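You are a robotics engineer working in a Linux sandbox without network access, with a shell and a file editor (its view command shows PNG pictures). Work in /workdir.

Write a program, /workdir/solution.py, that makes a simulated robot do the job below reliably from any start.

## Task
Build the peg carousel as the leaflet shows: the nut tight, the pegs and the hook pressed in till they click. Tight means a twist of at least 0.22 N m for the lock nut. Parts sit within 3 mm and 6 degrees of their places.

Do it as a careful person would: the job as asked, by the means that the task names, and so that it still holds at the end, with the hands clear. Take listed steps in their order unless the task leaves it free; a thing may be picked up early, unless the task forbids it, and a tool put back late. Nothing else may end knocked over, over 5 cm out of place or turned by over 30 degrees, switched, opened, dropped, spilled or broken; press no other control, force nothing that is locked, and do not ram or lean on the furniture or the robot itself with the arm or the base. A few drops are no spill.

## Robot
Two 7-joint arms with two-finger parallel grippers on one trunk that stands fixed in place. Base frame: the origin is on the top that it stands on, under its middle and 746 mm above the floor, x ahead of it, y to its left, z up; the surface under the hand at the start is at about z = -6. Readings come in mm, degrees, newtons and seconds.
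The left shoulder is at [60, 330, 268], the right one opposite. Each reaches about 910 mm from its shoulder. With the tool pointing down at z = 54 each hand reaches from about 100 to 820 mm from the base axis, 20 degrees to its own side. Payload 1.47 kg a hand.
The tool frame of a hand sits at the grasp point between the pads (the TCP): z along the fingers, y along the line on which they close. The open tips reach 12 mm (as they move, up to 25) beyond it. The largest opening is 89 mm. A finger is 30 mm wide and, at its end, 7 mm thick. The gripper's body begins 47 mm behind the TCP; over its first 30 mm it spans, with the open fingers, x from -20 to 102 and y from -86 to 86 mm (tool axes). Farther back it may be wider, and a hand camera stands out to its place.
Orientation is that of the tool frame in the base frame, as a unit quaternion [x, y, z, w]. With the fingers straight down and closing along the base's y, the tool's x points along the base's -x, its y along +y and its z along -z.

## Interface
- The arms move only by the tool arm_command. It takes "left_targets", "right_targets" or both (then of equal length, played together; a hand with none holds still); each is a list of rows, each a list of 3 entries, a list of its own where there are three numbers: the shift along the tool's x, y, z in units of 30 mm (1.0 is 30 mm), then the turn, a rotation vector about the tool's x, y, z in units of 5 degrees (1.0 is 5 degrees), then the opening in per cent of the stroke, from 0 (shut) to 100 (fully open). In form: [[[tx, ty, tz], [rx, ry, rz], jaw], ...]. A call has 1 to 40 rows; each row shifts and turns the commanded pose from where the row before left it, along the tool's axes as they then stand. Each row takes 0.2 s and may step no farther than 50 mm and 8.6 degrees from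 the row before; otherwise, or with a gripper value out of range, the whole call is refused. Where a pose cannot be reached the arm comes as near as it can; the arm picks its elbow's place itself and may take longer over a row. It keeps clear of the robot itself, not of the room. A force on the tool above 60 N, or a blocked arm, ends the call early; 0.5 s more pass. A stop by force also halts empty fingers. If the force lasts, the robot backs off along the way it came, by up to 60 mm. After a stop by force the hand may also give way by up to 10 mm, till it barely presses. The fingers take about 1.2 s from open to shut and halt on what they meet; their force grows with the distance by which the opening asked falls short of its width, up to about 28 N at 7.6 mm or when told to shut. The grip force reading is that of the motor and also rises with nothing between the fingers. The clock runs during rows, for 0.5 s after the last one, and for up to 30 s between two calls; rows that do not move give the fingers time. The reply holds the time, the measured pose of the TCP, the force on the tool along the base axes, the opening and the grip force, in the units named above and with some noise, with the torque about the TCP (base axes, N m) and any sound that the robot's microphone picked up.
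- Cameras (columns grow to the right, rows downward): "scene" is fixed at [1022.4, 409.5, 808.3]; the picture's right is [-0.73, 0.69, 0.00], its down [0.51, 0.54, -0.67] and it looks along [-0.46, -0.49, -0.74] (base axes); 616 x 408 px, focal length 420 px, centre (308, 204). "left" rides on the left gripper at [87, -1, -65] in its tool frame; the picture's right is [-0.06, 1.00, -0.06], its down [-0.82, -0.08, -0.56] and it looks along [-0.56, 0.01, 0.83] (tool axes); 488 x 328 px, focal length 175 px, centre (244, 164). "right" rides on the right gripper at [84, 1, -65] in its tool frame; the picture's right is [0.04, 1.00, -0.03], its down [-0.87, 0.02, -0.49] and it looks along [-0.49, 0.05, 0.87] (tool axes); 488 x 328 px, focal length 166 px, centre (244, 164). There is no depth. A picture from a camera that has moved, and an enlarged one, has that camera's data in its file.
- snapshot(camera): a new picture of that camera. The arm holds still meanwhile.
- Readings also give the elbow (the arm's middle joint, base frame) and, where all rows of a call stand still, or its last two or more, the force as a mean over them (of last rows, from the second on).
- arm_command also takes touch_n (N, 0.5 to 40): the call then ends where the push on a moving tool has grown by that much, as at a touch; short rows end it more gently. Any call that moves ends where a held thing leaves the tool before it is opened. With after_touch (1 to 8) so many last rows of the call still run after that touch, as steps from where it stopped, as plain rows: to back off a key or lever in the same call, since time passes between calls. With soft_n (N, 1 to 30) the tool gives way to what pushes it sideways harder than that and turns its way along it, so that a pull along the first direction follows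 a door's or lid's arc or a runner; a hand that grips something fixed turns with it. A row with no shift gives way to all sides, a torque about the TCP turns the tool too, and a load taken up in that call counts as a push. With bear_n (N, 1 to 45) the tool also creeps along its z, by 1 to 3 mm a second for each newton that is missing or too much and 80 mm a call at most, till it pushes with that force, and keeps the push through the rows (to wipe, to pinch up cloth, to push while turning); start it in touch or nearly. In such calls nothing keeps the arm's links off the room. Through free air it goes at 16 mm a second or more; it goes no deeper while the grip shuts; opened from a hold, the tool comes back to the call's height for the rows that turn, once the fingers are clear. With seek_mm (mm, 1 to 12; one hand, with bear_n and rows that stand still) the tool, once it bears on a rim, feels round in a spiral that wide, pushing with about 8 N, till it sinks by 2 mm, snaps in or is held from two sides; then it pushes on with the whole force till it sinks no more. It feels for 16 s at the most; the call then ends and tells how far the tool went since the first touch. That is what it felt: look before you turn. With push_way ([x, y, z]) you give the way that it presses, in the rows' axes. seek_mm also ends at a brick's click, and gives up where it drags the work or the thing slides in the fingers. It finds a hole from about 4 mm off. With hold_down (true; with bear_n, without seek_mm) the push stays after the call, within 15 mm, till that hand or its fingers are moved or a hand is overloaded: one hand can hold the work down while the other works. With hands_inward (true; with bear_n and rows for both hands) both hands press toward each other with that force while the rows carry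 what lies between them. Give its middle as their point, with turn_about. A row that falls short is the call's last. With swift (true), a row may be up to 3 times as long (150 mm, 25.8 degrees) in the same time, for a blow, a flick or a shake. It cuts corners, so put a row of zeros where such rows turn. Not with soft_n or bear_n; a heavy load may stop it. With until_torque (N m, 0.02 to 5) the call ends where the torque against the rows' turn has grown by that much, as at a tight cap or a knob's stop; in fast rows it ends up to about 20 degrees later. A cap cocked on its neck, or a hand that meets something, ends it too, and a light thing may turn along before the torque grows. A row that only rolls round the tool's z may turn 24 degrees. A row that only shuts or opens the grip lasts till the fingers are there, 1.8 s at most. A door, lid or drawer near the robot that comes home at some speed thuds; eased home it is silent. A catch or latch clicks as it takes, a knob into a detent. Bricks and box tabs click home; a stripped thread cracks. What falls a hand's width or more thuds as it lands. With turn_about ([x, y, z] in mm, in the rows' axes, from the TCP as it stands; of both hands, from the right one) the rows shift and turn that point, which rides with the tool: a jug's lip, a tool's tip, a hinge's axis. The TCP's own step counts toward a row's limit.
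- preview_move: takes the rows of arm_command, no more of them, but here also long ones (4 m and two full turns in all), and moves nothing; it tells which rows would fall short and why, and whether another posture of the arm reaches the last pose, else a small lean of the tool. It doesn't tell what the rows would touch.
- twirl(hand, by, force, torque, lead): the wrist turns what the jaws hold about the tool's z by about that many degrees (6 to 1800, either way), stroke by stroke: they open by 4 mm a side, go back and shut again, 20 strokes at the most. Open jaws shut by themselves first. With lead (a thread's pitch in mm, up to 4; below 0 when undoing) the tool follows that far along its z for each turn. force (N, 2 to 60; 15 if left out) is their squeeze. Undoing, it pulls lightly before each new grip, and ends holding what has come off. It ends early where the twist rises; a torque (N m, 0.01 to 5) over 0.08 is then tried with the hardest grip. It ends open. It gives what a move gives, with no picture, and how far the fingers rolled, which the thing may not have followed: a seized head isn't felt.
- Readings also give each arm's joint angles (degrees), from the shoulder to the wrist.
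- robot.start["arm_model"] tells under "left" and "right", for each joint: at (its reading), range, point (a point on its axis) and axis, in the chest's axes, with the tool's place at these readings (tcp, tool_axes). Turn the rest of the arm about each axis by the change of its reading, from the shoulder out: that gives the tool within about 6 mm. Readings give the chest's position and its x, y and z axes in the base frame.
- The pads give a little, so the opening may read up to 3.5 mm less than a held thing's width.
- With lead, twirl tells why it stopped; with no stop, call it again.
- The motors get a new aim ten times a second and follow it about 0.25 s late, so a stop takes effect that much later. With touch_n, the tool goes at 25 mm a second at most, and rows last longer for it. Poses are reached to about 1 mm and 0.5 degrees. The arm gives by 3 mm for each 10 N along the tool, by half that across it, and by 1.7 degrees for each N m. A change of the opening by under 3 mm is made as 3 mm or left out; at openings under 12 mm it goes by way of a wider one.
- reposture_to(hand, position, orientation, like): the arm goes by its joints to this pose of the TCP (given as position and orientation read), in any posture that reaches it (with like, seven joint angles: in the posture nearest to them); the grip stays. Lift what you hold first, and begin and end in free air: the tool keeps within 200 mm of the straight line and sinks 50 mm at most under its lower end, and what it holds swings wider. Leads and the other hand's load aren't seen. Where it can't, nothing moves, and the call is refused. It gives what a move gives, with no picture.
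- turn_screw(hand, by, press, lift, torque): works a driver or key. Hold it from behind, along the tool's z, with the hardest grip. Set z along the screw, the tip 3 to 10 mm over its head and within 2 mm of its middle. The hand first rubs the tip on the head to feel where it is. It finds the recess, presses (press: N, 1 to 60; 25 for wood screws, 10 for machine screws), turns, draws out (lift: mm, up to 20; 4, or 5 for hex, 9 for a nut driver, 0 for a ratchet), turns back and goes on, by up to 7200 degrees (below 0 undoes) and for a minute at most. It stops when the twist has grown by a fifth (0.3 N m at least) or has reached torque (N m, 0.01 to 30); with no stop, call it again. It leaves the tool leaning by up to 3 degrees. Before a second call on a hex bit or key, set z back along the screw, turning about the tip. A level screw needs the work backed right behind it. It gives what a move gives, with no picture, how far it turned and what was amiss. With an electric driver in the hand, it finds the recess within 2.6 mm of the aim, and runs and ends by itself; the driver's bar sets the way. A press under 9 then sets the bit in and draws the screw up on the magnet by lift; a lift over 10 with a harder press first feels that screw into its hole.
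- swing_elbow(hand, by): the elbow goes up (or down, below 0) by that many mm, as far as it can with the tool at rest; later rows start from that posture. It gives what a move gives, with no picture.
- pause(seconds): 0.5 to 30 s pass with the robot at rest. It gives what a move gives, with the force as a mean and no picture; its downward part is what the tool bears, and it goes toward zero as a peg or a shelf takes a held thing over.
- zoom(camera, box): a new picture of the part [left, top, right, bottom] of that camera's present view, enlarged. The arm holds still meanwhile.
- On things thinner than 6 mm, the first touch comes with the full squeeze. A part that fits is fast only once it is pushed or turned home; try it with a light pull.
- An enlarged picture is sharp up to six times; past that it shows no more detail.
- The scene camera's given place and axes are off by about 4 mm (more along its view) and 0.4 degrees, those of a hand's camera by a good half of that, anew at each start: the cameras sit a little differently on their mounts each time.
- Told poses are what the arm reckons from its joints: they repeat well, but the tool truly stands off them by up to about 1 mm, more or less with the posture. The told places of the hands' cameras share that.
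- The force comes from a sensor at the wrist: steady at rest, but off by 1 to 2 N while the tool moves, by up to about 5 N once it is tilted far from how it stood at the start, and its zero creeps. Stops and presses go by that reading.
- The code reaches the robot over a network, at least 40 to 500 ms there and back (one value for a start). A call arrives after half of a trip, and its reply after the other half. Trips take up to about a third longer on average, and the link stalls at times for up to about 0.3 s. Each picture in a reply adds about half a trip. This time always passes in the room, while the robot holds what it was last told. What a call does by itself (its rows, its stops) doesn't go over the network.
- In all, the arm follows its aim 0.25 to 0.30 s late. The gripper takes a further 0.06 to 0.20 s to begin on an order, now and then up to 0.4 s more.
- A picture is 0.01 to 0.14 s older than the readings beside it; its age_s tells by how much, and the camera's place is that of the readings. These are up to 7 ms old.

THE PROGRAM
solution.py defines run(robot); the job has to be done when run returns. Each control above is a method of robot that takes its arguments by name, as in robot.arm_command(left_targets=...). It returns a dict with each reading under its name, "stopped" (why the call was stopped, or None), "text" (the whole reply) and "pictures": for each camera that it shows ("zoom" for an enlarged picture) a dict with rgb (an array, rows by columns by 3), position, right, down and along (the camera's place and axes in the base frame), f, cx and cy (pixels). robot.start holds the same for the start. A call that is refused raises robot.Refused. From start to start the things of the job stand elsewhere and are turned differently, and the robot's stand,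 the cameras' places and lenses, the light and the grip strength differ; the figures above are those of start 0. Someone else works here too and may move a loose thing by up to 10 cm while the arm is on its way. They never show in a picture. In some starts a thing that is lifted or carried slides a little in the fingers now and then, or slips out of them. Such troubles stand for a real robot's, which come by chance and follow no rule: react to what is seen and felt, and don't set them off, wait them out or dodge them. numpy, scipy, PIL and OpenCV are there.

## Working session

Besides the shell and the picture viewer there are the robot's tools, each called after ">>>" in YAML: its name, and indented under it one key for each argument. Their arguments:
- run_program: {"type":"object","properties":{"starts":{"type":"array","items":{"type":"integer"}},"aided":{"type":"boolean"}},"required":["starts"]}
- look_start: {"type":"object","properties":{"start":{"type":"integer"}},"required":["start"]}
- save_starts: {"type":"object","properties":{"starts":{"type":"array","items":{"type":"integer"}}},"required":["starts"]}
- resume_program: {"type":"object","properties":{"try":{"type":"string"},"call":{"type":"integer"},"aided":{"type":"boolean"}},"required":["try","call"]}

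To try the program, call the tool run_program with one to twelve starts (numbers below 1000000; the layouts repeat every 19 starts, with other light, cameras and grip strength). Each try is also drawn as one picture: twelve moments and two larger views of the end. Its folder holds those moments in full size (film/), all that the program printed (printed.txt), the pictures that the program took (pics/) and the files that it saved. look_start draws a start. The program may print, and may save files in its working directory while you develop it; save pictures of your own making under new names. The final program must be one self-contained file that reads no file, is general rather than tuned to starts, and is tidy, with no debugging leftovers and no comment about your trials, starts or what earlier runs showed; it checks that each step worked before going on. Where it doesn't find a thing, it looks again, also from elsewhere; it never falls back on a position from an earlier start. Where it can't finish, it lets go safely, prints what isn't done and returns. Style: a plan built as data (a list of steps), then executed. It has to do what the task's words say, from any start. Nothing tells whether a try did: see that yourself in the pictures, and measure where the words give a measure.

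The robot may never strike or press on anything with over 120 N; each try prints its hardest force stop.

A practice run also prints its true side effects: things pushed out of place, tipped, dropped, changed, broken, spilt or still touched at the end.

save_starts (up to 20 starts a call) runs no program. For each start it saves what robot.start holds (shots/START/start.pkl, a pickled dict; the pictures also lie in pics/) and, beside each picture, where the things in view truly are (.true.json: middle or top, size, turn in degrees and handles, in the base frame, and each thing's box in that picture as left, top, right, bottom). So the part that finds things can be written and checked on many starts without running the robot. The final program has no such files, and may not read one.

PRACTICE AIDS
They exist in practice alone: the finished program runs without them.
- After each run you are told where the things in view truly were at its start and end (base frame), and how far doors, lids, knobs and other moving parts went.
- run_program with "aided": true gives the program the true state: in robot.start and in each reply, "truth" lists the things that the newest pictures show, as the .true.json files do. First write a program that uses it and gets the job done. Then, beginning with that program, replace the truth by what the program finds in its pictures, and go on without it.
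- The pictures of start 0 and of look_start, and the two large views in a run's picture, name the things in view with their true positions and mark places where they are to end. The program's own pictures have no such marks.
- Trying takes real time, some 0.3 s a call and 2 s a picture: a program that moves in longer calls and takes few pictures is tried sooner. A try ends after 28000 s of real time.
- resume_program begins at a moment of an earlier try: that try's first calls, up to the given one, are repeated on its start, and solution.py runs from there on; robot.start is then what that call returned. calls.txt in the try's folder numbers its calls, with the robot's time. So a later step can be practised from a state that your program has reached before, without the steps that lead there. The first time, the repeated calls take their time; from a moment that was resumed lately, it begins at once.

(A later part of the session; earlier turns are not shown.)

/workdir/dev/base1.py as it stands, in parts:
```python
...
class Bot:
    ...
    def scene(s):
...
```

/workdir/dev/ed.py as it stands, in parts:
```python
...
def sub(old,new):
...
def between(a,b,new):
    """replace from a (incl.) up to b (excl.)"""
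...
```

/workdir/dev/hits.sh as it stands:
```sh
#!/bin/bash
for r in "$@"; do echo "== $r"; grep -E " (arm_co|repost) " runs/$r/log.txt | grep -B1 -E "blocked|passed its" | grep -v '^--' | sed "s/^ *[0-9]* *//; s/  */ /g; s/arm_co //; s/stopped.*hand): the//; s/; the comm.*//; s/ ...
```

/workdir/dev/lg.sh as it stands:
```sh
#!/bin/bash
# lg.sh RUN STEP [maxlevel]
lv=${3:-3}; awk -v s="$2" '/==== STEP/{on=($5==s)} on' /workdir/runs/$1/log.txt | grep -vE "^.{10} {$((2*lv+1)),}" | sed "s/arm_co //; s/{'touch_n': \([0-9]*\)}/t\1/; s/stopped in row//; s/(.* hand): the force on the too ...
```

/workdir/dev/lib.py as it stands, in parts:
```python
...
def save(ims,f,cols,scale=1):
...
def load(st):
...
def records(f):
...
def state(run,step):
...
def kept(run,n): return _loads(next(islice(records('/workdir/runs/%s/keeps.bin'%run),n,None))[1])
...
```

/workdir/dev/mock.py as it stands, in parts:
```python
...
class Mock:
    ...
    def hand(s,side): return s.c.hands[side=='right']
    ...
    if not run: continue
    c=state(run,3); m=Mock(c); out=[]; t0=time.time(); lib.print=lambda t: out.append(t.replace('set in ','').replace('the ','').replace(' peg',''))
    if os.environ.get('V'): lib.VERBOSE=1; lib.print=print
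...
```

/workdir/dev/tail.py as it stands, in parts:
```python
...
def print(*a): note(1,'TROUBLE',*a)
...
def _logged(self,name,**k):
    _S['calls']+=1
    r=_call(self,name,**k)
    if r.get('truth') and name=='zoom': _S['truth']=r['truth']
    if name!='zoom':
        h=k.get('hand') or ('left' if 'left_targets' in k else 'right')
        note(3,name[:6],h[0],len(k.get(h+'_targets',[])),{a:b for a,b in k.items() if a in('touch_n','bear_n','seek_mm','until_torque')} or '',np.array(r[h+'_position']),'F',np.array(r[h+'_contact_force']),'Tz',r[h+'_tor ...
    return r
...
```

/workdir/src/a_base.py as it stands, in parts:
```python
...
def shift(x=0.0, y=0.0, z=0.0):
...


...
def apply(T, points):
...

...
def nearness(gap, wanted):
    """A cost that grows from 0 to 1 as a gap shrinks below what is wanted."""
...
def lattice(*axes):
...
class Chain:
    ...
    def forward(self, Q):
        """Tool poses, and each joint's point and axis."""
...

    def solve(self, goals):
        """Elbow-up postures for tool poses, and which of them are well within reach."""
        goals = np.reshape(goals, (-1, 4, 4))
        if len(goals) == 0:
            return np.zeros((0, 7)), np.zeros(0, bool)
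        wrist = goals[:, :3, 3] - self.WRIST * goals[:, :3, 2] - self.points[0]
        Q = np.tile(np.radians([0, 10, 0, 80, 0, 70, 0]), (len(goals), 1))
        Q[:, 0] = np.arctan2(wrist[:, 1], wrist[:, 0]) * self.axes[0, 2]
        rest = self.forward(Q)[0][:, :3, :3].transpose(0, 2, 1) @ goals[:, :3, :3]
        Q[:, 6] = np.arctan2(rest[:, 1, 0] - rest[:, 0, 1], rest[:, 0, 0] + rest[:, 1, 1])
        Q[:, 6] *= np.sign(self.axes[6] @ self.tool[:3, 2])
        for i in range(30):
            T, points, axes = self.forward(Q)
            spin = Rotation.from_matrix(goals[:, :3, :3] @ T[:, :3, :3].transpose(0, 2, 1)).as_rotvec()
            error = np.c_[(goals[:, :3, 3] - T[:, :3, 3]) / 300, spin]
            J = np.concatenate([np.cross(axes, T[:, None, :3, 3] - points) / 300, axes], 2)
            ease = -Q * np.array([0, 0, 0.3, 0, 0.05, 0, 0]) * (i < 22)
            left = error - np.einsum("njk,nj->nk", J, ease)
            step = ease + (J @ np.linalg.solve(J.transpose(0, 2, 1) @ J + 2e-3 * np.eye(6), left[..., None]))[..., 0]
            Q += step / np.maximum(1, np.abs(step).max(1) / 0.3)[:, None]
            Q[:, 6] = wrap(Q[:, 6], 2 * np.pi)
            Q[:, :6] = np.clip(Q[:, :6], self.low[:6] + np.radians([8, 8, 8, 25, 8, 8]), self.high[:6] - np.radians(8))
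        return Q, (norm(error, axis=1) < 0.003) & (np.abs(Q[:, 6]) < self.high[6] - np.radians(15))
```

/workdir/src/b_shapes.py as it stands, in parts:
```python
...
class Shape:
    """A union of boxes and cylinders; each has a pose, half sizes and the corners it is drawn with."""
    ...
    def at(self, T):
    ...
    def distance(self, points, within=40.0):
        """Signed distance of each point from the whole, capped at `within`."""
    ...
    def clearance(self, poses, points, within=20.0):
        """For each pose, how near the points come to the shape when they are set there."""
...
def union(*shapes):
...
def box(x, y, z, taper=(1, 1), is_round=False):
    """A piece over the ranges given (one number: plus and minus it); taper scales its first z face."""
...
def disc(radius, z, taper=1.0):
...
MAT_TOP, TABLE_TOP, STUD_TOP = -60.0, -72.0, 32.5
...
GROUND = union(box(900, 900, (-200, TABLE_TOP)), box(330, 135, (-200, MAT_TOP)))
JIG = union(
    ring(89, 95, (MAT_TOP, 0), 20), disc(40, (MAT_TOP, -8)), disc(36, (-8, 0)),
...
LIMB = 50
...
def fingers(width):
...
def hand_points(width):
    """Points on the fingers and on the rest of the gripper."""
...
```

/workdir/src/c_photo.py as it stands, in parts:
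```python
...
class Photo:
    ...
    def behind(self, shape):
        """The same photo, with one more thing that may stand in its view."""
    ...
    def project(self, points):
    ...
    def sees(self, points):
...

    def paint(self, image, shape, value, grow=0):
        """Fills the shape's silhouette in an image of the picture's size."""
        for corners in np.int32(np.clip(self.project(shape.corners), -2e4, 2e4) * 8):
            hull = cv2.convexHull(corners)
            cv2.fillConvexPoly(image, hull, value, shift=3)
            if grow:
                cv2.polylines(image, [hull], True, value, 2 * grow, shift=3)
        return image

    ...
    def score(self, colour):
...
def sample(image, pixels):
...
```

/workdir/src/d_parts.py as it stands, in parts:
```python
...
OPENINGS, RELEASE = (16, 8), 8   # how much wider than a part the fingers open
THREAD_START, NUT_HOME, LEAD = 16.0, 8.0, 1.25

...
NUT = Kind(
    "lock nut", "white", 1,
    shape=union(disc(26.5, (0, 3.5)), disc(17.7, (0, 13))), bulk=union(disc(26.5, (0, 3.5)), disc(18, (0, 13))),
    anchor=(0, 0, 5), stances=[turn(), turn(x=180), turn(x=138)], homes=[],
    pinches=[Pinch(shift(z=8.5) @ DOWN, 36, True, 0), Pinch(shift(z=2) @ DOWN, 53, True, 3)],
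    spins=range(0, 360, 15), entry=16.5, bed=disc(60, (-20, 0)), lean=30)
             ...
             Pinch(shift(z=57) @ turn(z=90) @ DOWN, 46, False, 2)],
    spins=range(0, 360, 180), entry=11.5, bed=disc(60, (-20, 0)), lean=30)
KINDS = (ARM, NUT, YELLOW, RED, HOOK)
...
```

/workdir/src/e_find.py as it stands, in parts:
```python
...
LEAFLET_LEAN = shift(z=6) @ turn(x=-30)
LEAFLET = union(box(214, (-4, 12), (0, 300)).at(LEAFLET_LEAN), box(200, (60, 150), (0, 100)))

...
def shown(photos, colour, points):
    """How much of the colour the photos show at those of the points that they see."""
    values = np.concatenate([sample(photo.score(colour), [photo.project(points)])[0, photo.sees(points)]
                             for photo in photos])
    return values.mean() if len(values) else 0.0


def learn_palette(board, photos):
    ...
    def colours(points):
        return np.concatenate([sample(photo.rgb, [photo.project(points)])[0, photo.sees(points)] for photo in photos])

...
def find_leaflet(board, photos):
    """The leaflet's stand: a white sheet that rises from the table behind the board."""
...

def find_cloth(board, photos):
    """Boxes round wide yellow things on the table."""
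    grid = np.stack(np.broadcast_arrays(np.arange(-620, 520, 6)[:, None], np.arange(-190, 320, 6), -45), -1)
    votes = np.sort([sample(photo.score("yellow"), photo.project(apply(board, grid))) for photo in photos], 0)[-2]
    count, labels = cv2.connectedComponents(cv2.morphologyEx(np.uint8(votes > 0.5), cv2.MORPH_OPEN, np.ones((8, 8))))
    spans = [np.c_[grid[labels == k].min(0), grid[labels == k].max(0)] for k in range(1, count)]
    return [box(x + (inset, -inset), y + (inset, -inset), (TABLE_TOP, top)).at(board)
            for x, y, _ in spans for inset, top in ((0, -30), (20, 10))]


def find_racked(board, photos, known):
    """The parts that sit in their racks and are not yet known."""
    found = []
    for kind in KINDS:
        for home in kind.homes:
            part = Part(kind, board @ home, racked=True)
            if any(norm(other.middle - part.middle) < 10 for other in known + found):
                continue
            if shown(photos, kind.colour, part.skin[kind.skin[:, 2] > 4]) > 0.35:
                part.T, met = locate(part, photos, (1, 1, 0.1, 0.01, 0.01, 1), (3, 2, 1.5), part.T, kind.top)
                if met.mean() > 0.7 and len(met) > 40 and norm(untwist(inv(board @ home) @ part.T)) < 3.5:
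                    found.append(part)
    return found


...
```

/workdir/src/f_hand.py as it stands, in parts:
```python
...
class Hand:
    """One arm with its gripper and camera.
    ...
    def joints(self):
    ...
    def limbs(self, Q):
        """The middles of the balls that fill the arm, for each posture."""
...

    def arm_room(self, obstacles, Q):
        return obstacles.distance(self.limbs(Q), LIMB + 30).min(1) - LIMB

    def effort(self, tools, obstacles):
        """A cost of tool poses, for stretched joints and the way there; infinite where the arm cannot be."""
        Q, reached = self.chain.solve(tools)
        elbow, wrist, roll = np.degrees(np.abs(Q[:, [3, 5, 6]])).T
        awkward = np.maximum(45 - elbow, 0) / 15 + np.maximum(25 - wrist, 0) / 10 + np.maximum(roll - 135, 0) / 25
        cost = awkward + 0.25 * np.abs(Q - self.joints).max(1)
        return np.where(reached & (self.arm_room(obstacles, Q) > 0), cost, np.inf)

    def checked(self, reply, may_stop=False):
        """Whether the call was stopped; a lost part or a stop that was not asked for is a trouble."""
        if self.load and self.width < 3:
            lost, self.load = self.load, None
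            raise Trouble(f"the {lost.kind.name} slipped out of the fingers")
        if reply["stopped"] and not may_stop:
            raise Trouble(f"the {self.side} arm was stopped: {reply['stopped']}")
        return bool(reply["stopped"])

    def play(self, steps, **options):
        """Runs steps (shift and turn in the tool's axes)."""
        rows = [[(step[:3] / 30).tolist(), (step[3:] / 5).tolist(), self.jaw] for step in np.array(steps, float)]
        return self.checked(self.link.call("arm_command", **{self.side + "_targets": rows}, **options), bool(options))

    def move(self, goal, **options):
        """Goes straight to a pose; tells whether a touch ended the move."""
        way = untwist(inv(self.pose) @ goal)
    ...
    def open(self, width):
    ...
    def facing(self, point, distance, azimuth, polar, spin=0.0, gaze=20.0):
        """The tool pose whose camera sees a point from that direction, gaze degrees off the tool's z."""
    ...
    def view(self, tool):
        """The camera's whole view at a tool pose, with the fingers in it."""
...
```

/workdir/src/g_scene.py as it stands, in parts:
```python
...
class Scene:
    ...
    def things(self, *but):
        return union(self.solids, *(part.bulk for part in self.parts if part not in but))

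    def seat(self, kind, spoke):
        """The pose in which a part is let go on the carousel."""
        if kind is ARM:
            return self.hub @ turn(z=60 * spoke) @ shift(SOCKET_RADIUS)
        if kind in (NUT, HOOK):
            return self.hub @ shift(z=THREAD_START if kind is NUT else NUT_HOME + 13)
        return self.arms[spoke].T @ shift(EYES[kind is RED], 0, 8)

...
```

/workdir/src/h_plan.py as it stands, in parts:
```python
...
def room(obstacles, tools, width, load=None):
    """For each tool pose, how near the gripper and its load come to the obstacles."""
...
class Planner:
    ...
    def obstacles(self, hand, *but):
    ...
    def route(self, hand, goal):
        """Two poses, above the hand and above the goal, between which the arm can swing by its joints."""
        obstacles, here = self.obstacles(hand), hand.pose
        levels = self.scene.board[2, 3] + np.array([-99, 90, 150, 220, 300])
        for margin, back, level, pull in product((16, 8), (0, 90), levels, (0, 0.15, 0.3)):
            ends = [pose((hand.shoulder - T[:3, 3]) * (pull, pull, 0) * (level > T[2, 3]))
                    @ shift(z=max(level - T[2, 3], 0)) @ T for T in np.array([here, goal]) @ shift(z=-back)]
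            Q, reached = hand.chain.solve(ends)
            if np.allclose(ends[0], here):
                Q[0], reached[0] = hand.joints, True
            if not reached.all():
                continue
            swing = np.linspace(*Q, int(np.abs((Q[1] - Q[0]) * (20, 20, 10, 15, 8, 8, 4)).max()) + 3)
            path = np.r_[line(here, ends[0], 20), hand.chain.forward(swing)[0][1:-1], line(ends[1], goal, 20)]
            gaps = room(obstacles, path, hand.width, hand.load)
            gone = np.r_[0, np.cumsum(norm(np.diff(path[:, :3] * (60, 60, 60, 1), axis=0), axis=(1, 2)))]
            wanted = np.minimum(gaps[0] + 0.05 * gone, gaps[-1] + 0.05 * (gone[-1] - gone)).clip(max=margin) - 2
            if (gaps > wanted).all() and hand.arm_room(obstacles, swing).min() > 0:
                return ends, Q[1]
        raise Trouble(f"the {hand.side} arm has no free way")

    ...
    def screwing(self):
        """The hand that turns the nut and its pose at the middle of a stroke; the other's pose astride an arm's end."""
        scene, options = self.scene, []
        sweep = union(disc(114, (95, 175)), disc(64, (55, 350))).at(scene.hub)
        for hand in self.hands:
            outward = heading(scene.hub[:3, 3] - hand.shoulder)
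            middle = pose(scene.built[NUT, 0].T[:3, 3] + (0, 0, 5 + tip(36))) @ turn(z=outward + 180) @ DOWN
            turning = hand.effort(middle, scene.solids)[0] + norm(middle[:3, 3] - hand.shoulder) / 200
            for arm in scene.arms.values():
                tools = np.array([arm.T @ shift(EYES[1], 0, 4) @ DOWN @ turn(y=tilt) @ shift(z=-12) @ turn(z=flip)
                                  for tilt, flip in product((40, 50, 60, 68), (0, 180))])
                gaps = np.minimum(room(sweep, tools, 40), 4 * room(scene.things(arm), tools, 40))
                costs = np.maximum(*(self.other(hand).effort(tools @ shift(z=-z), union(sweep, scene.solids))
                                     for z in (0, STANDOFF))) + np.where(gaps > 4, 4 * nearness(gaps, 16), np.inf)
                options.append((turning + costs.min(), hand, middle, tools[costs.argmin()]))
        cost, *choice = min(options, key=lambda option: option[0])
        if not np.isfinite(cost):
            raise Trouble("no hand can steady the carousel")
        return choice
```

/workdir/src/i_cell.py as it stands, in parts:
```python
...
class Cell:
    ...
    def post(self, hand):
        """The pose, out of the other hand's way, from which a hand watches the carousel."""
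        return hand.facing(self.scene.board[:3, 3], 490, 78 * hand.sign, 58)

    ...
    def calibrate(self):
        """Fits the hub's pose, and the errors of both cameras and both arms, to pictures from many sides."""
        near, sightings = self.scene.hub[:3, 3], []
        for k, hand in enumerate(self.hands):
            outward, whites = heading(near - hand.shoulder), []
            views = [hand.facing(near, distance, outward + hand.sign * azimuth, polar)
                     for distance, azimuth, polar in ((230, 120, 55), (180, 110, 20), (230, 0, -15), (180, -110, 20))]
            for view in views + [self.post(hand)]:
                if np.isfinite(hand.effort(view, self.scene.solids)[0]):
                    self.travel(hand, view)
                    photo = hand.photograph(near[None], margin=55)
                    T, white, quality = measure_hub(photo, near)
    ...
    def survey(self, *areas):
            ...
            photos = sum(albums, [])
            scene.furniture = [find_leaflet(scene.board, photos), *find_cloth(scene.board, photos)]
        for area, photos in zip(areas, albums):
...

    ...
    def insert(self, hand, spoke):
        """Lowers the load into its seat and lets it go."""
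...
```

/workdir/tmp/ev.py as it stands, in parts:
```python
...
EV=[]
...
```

View /workdir/tmp/a.png

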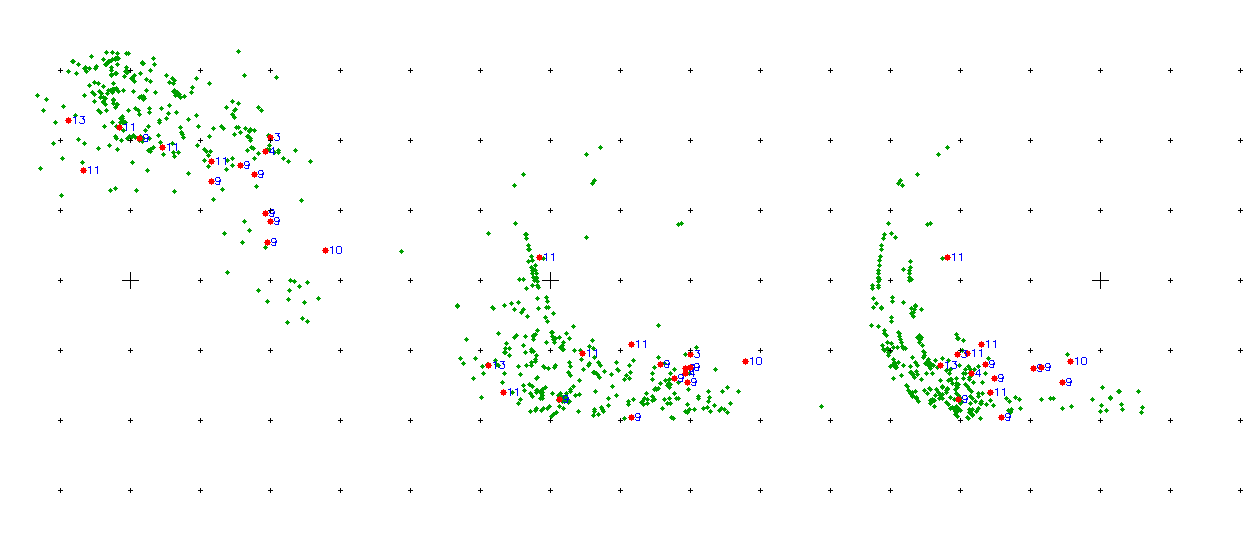

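```bash
cd /workdir; export OMP_NUM_THREADS=1 OPENBLAS_NUM_THREADS=1; cat > tmp/t.py <<'E'
import sys; sys.path.insert(0,'tmp')
from ev import *
c=state('017_start3',3); B=inv(c.scene.board)
for f in c.scene.furniture[1:]: print(apply(B,f.corners[0]).min(0),apply(B,f.corners[0]).max(0))
tw=disc(90,(-72,10)).at(c.scene.board@shift(-500,150)); r=[]
for run,n,c,h,J,J0,what in EV:
    if run=='017_start3' and h.side=='right':
        T=h.chain.forward(np.linspace(J0,J,20))[0]; r.append((round(tw.clearance(T,np.r_[hand_points(89)],200).min()),n))
print(sorted(r)[:6])
fs=sorted(glob.glob('runs/017_start3/film/*'));print([f[-14:] for f in fs][:4])
ims=[np.array(Image.open(f))[:130,190:400,:3] for f in fs[:12]]
save(ims,'a.png',6)
E
python tmp/t.py
```

```text
[-494.   98.  -72.] [-452.  146.  -30.]
[-474.  118.  -72.] [-472.  126.   10.]
[(20, 135), (35, 133), (42, 145), (45, 883), (45, 893), (54, 711)]
['film/00_0s.png', 'ilm/01_38s.png', 'ilm/02_91s.png', 'lm/03_139s.png']
```

View /workdir/tmp/a.png

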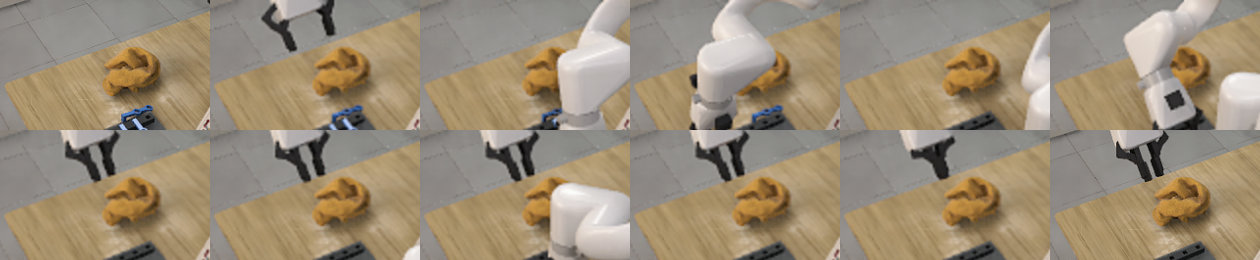

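```bash
cd /workdir; export OMP_NUM_THREADS=1 OPENBLAS_NUM_THREADS=1; cat > tmp/e.py <<'E'
import sys; sys.path.insert(0,'dev')
from ed import *
between("def find_cloth(","def find_racked(",'''def find_cloth(board, photos):
    """Boxes round wide things whose colour is much warmer than the table's."""
    grid = lattice(range(-630, 540, 6), range(-190, 320, 6), [-45])
    points, edge = apply(board, grid), apply(board, lattice(range(-380, 381, 10), (-175, -155), [TABLE_TOP]))
    votes = np.zeros(len(grid))
    warmth = [np.float32(np.log((photo.rgb[..., 0] + 6.0) / (photo.rgb[..., 2] + 6.0) * photo.white[2] / photo.white[0]))
              for photo in photos]
    wood = np.median(np.concatenate([photo.at(image, edge) for photo, image in zip(photos, warmth)]))
    for photo, image in zip(photos, warmth):
        votes += np.sign(sample(image, [photo.project(points)])[0] - wood - 0.25) * photo.sees(points)
    wide = cv2.morphologyEx(np.uint8(votes > 0).reshape(195, -1), cv2.MORPH_OPEN, np.ones((8, 8)))
    count, labels = cv2.connectedComponents(wide)
    spans = [np.percentile(grid[labels.ravel() == k], (0, 100), axis=0).T for k in range(1, count)]
    return [box(x + (inset, -inset), y + (inset, -inset), (TABLE_TOP, top)).at(board)
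            for x, y, _ in spans for inset, top in ((-8, -25), (12, 10))]


''')
sub('''    def paint(self''','''    def at(self, image, points):
        """An image's values at those of the points that are in view."""
        return sample(image, [self.project(points)])[0, self.sees(points)]

    def paint(self''')
sub('''    values = np.concatenate([sample(photo.score(colour), [photo.project(points)])[0, photo.sees(points)]
                             for photo in photos])''','''    values = np.concatenate([photo.at(photo.score(colour), points) for photo in photos])''')
sub("[sample(photo.rgb, [photo.project(points)])[0, photo.sees(points)] for photo in photos]","[photo.at(photo.rgb, points) for photo in photos]")
sub("box(214, (-4, 12), (0, 300)).at(LEAFLET_LEAN)","box(214, (-4, 12), (-6, 311)).at(LEAFLET_LEAN)")
sub('''            scene.furniture = [find_leaflet(scene.board, photos), *find_cloth(scene.board, photos)]''','''            scene.furniture = [find_leaflet(scene.board, photos)]
            scene.furniture += find_cloth(scene.board, [photo.behind(scene.solids) for photo in photos])''')
sub('''JIG = union(''','''BEYOND = union(box((585, 999), 999, 999), box((-999, -720), 999, 999))   # the room past the table's ends
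JIG = union(''')
sub("return union(self.solids, *(part.bulk for part in self.parts if part not in but))","return union(self.solids, BEYOND.at(self.board), *(part.bulk for part in self.parts if part not in but))")
sub("hand.effort(view, self.scene.solids)","hand.effort(view, self.scene.things())")
sub("hand.effort(middle, scene.solids)","hand.effort(middle, scene.things())")
sub("union(sweep, scene.solids)","union(sweep, scene.things())")
sub('''    def solve(self, goals):
        """Elbow-up postures for tool poses, and which of them are well within reach."""''','''    def solve(self, goals, swivel=0.0):
        """Postures for tool poses, with the elbow up or swivelled aside, and which of them are well within reach."""''')
sub("ease = -Q * np.array([0, 0, 0.3, 0, 0.05, 0, 0]) * (i < 22)","ease = ((0, 0, swivel, 0, 0, 0, 0) - Q) * (0, 0, 0.3, 0, 0.05, 0, 0) * (i < 22)")
between("    def arm_room(self","    def checked(self",'''    def arm_room(self, obstacles, Q):
        """How near the arm comes to the obstacles. The shoulder's ball cannot dodge them and counts less."""
        gaps = obstacles.distance(self.limbs(Q), LIMB + 30) - LIMB
        gaps[:, 0] = 8 + gaps[:, 0] / 5
        return gaps.min(1)

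    def postures(self, tools, obstacles):
        """A posture for each tool pose, and the room that it leaves round the arm (none where it is out of reach)."""
        tools = np.reshape(tools, (-1, 4, 4))
        best, gaps, tight = np.zeros((len(tools), 7)), np.full(len(tools), -np.inf), np.arange(len(tools))
        for swivel in (0, 0.5, -0.5, 0.9):
            Q, reached = self.chain.solve(tools[tight], swivel)
            found = np.where(reached, self.arm_room(obstacles, Q), -np.inf)
            better = found > gaps[tight] + 1.5
            best[tight[better]], gaps[tight[better]] = Q[better], found[better]
            tight = np.flatnonzero((gaps < 7) & (gaps > -50))
        return best, gaps

    def effort(self, tools, obstacles):
        """A cost of tool poses, for stretched joints and the way there; infinite where the arm cannot be."""
        Q, gaps = self.postures(tools, obstacles)
        elbow, wrist, roll = np.degrees(np.abs(Q[:, [3, 5, 6]])).T
        awkward = np.maximum(45 - elbow, 0) / 15 + np.maximum(25 - wrist, 0) / 10 + np.maximum(roll - 135, 0) / 25
        cost = awkward + 3 * nearness(gaps, 8) + 0.25 * np.abs(Q - self.joints).max(1)
        return np.where(gaps > 0, cost, np.inf)

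''')
sub('''            Q, reached = hand.chain.solve(ends)
            if np.allclose(ends[0], here):
                Q[0], reached[0] = hand.joints, True
            if not reached.all():
                continue
''','''            Q, free = hand.postures(ends, obstacles)
            if np.allclose(ends[0], here):
                Q[0], free[0] = hand.joints, 1
            if free.min() <= least:
                continue
''')
sub('''        levels = self.scene.board[2, 3]''','''        least = min(0, hand.arm_room(obstacles, hand.joints[None])[0] - 3)
        levels = self.scene.board[2, 3]''')
sub("hand.arm_room(obstacles, swing).min() > 0:","hand.arm_room(obstacles, swing).min() > least:")
sub('''        return hand.facing(self.scene.board[:3, 3], 490, 78 * hand.sign, 58)''','''        things, angles = self.scene.things(), lattice((490, 450, 410), (78, 66, 90, 102), (58, 50, 42))
        tools = np.array([hand.facing(self.scene.board[:3, 3], *some) for some in angles * (1, hand.sign, 1)])
        gaps = np.minimum(hand.postures(tools, things)[1], room(things, tools, hand.width) / 2)
        return tools[np.argmin(np.abs(angles - angles[0]) @ (0.03, 0.05, 0.1) + 8 * nearness(gaps, 8) + 99 * (gaps <= 0))]''')
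sub("np.int32(r[h+'_joint angles']).tolist() if name[0]=='r' else ''","np.int32(r[h+'_joint angles']).tolist()")
E
python tmp/e.py; cat >> dev/lib.py <<'E'
def latest(st,step=3):
    rs=[r for r in sorted(glob.glob('/workdir/runs/*_start*/states.bin')) if int(r.split('_start')[1].split('/')[0])%19==st and any(x[0]==step for x in records(r))]
    return rs[-1].split('/')[-2] if rs else None
def refurnish(c,run):
    s=c.scene; photos=kept(run,0)[1]+kept(run,1)[1]; s.furniture=[find_leaflet(s.board,photos)]; s.furniture+=find_cloth(s.board,photos)
E
sed -i "s/c=state(run,3); m=Mock(c);/c=state(run,3); run<'019' and refurnish(c,run); m=Mock(c);/" dev/mock.py
cat > tmp/t.py <<'E'
import sys; sys.path.insert(0,'dev')
from lib import *
for st in range(19):
    run=latest(st)
    if not run: continue
    c=state(run,3); photos=kept(run,0)[1]+kept(run,1)[1]; s=c.scene; B=inv(s.board); n=len(fingers(0).poses)+1
    for p in photos: p.screens=p.screens[:n]
    s.furniture=[find_leaflet(s.board,photos)]; s.furniture+=find_cloth(s.board,[p.behind(s.solids) for p in photos])
    pickle.dump([(f.poses,f.halves,f.rounds,f.corners) for f in s.furniture],open('tmp/fur%d.pkl'%st,'wb'))
    print(st,[np.int32([apply(B,f.corners[0]).min(0)[:2],apply(B,f.corners[0]).max(0)[:2]]).T.ravel().tolist() for f in s.furniture[1::2]],[(np.int32(apply(B,c.post(h)[:3,3])).tolist(),round(h.postures(c.post(h),s.things())[1][0])) for h in c.hands])
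E
python tmp/t.py | tr -d ' '; python - <<'E'
s=open('/workdir/dev/lib.py').read(); i=s.index('def refurnish'); open('/workdir/dev/lib.py','w').write(s[:i]+"def refurnish(c,run): c.scene.furniture=[Shape(*x) for x in pickle.load(open('/workdir/tmp/fur%d.pkl'%(int(run.split('start')[1])%19),'rb'))]\n")
E
```

```text
0[[-638,-513,149,304],[-530,-448,263,321],[-512,-399,71,232]][([303,-41,262],14),([-297,-86,259],14)]
1[[-566,-406,65,268]][([308,-9,261],14),([-283,-108,263],14)]
2[[-584,-388,66,256]][([305,0,263],12),([-270,-125,262],14)]
3[[-584,-400,60,268]][([287,-107,263],14),([-304,-20,257],14)]
4[[-566,-399,72,274]][([288,-97,258],14),([-303,-29,257],14)]
5[[-565,-406,59,322]][([290,-76,262],14),([-303,-40,260],14)]
6[[-577,-399,66,274]][([305,14,264],14),([-269,-142,257],13)]
7[[-566,-400,71,268]][([285,-101,264],14),([-306,-17,263],14)]
8[[-560,-399,65,321]][([299,-39,262],14),([-288,-86,262],14)]
9[[-584,-400,65,262]][([297,-65,264],11),([-298,-58,264],14)]
10[[-578,-405,65,274]][([304,-4,261],14),([-281,-118,257],14)]
11[[-637,-591,192,256],[-578,-400,72,268]][([301,3,261],14),([-299,-62,264],12)]
13[[-638,-387,65,268]][([282,-117,263],8),([-303,0,258],11)]
14[[-638,-399,72,262]][([278,-127,262],10),([-303,2,264],14)]
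15[[-596,-394,65,292]][([277,-133,259],9),([-309,17,258],14)]
16[[-566,-406,72,268]][([304,-30,261],14),([-289,-93,259],13)]
17[[-560,-400,59,243]][([296,-44,262],14),([-298,-79,259],10)]
```

```bash
cd /workdir; export OMP_NUM_THREADS=1 OPENBLAS_NUM_THREADS=1
(python dev/mock.py > tmp/mock.txt 2>&1 &) ; grep -h "wrench" runs/017*/log.txt | sed 's/.*wrench//'; grep -h "pressed" runs/017_start{2,9}/log.txt | sed 's/.*pressed//; s/array//g; s/  */ /g' | awk 'NR%6==0' | head -9;  dev/lg.sh 017_start8 36 3 140 | grep -v refit | tail -9; for s in 2 3 4 5 8 9 10 13 15 16; do echo -n "$s: "; grep -h "pressed" runs/017_start$s/log.txt | awk '{printf "%s ", $4}' | sed 's/16 28 40/C/g; s/16 28/B/g; s/16/A/g' | tr -d ' '; echo; done
```

```text
 [0.00 0.00 0.03 0.23 0.24 0.27 0.31 0.33]
 [0.00 0.04 0.14 0.21 0.22 0.24 0.28 0.30 0.36]
 [0.00 0.10 0.19 0.22 0.25 0.30 0.32]
 [0.00 0.04 0.05 0.09 0.11 0.15 0.18 0.21 0.25 0.26 0.31 0.36]
 [0.00 0.00 0.16 0.22 0.24 0.26 0.28 0.32]
 [0.00 0.00 0.04 0.22 0.24 0.27 0.32]
 [0.00 0.00 0.15 0.18 0.23 0.26 0.29 0.31 0.34]
 [0.00 0.01 0.19 0.22 0.25 0.35]
 [0.00 0.00 0.01 0.09 0.19 0.22 0.17 0.19 0.20 0.22 0.27 0.30 0.32]
 [0.00 0.00 0.01 0.02 0.19 0.30 0.32]
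 28 [0.45 0.18 0.33] [([0.2, 1.1, 1.8]), ([0.2, 0.5, 0.2])]
 28 [-0.44 -0.38 -0.13] [([-1.2, 1.4, 15.5]), ([-0.2, -0.6, 2.9])]
 16 [0.65 -0.02 1.22] [([0.4, 1. , 3.1]), ([ 0.5, -0.3, 13.9])]
 16 [1.08 0.12 1.69] [([ 1.1, -0.2, -0.4]), ([-0.2, -0.4, 1.7])]
 28 [0.63 0.33 0.11] [([ 0.4, 1.4, 13.8]), ([-0.5, -0.3, 3.9])]
 16 [0.42 -0.21 0.28] [([1.6, 0.5, 1.4]), ([-0.6, -0.9, 13.9])]
2114 777 ==== STEP 36 press the hook in t 1487.70
2: BAABBBBBBABB
3: BAAABABBBBBBB
4: AABABBAABAAB
5: AAAAAAAAABAAB
8: AAAAAAAAA
9: AABAAABBAAAA
10: AAAAAA
13: AAAAAAA
15: BAABAABBAABB
16: BAAABBBBBBBB
```

```bash
cd /workdir; for s in 2 3 4 5 8 9 10 13 15; do echo "$s: $( (dev/lg.sh 017_start$s 35 3 400; dev/lg.sh 017_start$s 36 3 400) | grep -E "lowered|sought|pressed|take hook|handover" | sed 's/^ *[0-9]* [0-9]* //; s/\[array.*//; s/handover.*/HO/; s/take hook//; s/cost//' | cut -c1-48 | tail -4 | tr '\n' '|')"; done; grep -ho "'heard': '[^']*'" runs/017*/log.txt | sort | uniq -c; grep -h "heard" runs/017_start8/log.txt | tail -1 | cut -c1-330;  grep "refit hook" runs/017_start{2,3,8,9}/log.txt | awk -F: '{a[$1]=$2} END{for(k in a) print k,a[k]}' | cut -c10-
```

```text
2:  [64.2 -128.7 -53.9] left  3.57 w 46 62 tilt 12.| [51.2 -136.1 -53.9] left  4.94 w 18 34 tilt 43.|HO|lowered 1.97 [0.16 0.32] [1.00 0.30 -0.50]|
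3: lowered 3.39 [0.22 0.15] [-0.10 0.10 2.00]|sought 3.19 [0.70 0.57]|pressed 16 [0.14 0.14 1.84] |pressed 28 [0.64 0.14 3.04] |
4:  [310.2 -97.0 -52.3] left  2.52 w 46 62 tilt 4.8|HO|lowered 2.61 [0.19 -0.55] [0.10 0.90 0.40]|sought 2.61 [0.52 -0.13]|
5: lowered 2.51 [-0.13 -0.12] [0.20 -0.10 0.80]|sought 2.11 [0.77 0.38]|pressed 16 [0.76 0.05 2.66] |pressed 28 [0.16 -0.25 1.56] |
8:  [294.3 -103.4 -53.1] left  0.65 w 18 34 tilt 6.|HO|lowered 1.99 [0.32 0.97] [1.90 0.80 0.30]|
9:  [312.2 -136.5 -56.7] left  0.66 w 18 34 tilt 6.|HO|lowered 2.93 [0.10 -0.06] [0.30 0.00 2.50]|sought 1.61 [0.69 0.63]|
10: HO|lowered 3.28 [0.35 -0.60] [0.60 0.20 0.90]|sought 2.92 [0.63 -0.68]|pressed 16 [0.18 0.72 1.32] |
13: HO|lowered 2.46 [0.09 -0.51] [0.70 0.40 0.70]|sought 2.16 [0.52 0.17]|pressed 16 [0.27 0.12 1.76] |
15:  [276.3 -130.9 -54.7] left  3.62 w 18 26 tilt 21|HO|lowered 1.94 [0.16 0.35] [0.40 -0.40 0.90]|
    123 'heard': 'snap'
      1 'heard': 'thud'
2108  773       arm_co r 1 {'touch_n': 4} [529.7 -12.6 157.4] F [1.90 0.80 0.30] Tz 0.00 w 6.40 J  stopped in row 1 (right hand): the force on the tool changed by as much as was asked; the commanded pose now l {'heard': 'snap'}
start9/log.txt 2150  913     refit hook 0.85 362 [-0.02 -0.13 1.51 0.18 0.27 -0.58] #364
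start8/log.txt 2114  777     refit hook 0.86 401 [-0.79 -0.37 1.24 0.03 1.43 -0.52] #334
start2/log.txt 2322 1011     refit hook 0.81 371 [-0.23 -0.00 2.49 -0.02 0.83 0.17] #372
start3/log.txt 2136  907     refit hook 0.84 385 [0.38 -0.06 3.31 -0.08 -0.48 1.64] #361
```

View /workdir/runs/017_start8/film.png

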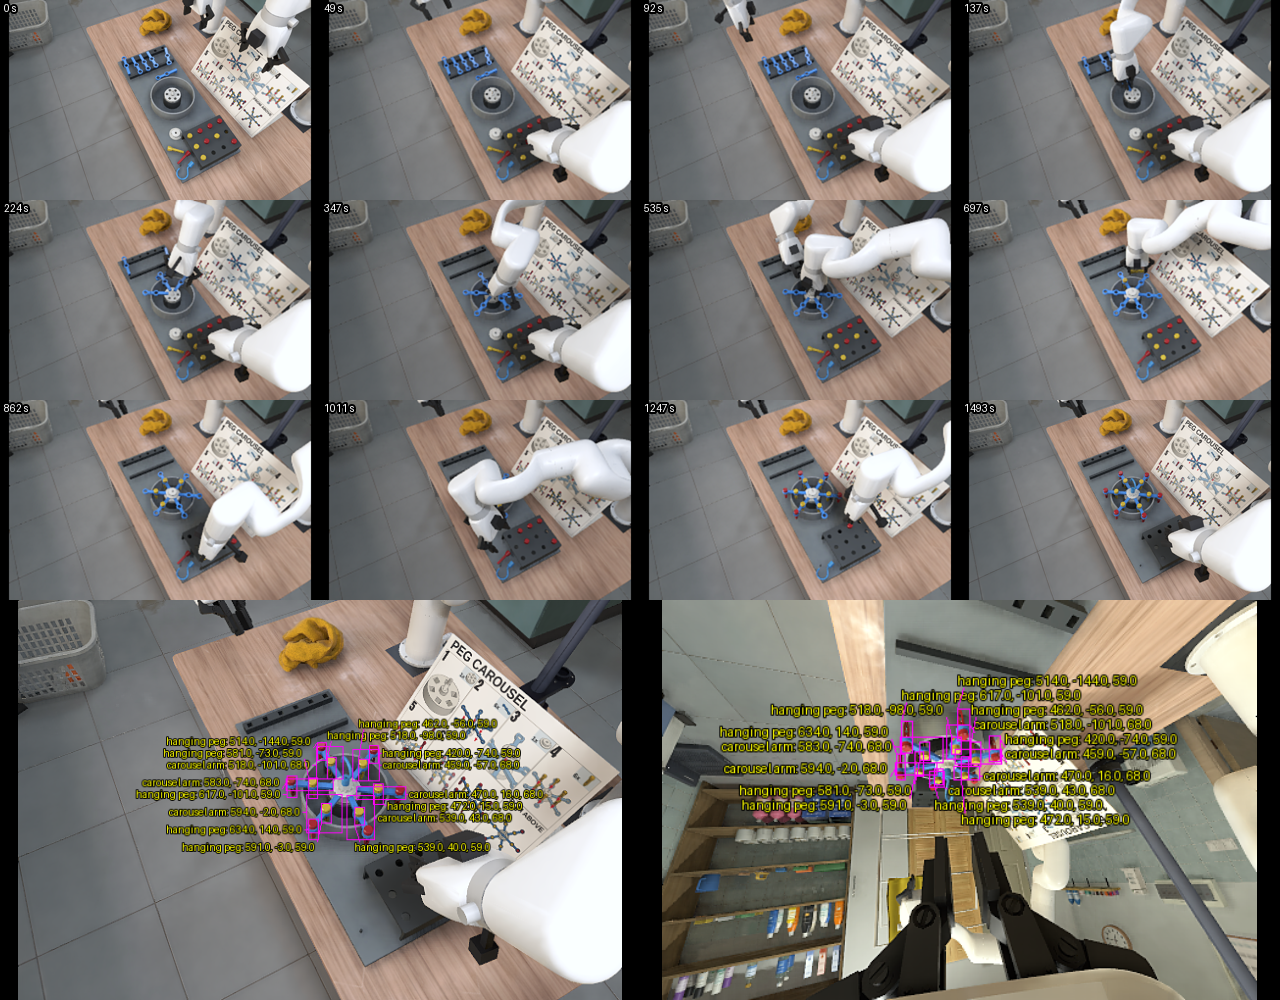

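```bash
cd /workdir; export OMP_NUM_THREADS=1 OPENBLAS_NUM_THREADS=1; python - <<'E'
import sys; sys.path.insert(0,'dev')
from ed import *
sub("THREAD_START if kind is NUT else NUT_HOME + 13","THREAD_START if kind is NUT else HOOK_HOME")
sub("THREAD_START, NUT_HOME, LEAD = 16.0, 8.0, 1.25","THREAD_START, NUT_HOME, HOOK_HOME, LEAD = 16.0, 8.0, 22.5, 1.25")
sub("entry=11.5","entry=10")
E
grep -B3 "TROUBLE.*yellow" runs/017_start10/log.txt | grep -E "refit|TROUBLE" | sed 's/^ *[0-9]* *//; s/  */ /g' | cut -c1-90 | head -14; cat > tmp/t.py <<'E'
import sys; sys.path.insert(0,'dev')
from lib import *
run='017_start10'; ims=[]
phs=kept(run,0)[1]; print(phs[0].white,phs[0].wood,kept(run,1)[1][0].wood)
for ph in phs[:2]:
    ims+=[cv2.resize(x,(488,328),interpolation=cv2.INTER_AREA) for x in (ph.rgb,np.uint8(np.dstack([ph.score('yellow')*255]*3)))]
save(ims,'b.png',2)
E
python tmp/t.py
```

```text
377 refit yellow peg 0.46 211 [-0.73 0.58 -0.09 0.40 -0.95 90.0] #85
377 TROUBLE set in yellow peg 1: the yellow peg does not lie in the fingers as it was take
428 TROUBLE set in yellow peg 2: the yellow peg is no longer where it was seen
484 TROUBLE set in yellow peg 3: the yellow peg does not go into its seat
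519 TROUBLE set in yellow peg 3: the yellow peg is no longer where it was seen
672 TROUBLE set in yellow peg 4: a hook lay in the way
686 TROUBLE set in yellow peg 4: the yellow peg has to be taken anew
725 refit yellow peg 0.48 212 [1.12 -0.41 0.41 -4.21 0.31 0.05] #159
725 TROUBLE set in yellow peg 4: the yellow peg does not lie in the fingers as it was take
745 TROUBLE set in yellow peg 4: the fingers shut to 0 mm on the yellow peg, not 20 mm
761 TROUBLE set in yellow peg 4: the fingers shut to 0 mm on the yellow peg, not 20 mm
781 refit yellow peg 0.45 181 [-0.29 -1.28 -1.78 0.19 -0.66 0.12] #166
781 TROUBLE set in yellow peg 4: the yellow peg does not lie in the fingers as it was take
818 refit yellow peg 0.49 227 [-0.30 -0.28 1.21 -0.36 1.37 30.2] #170
[224.15 214.5  206.29] 0.24720165 0.19444798
```

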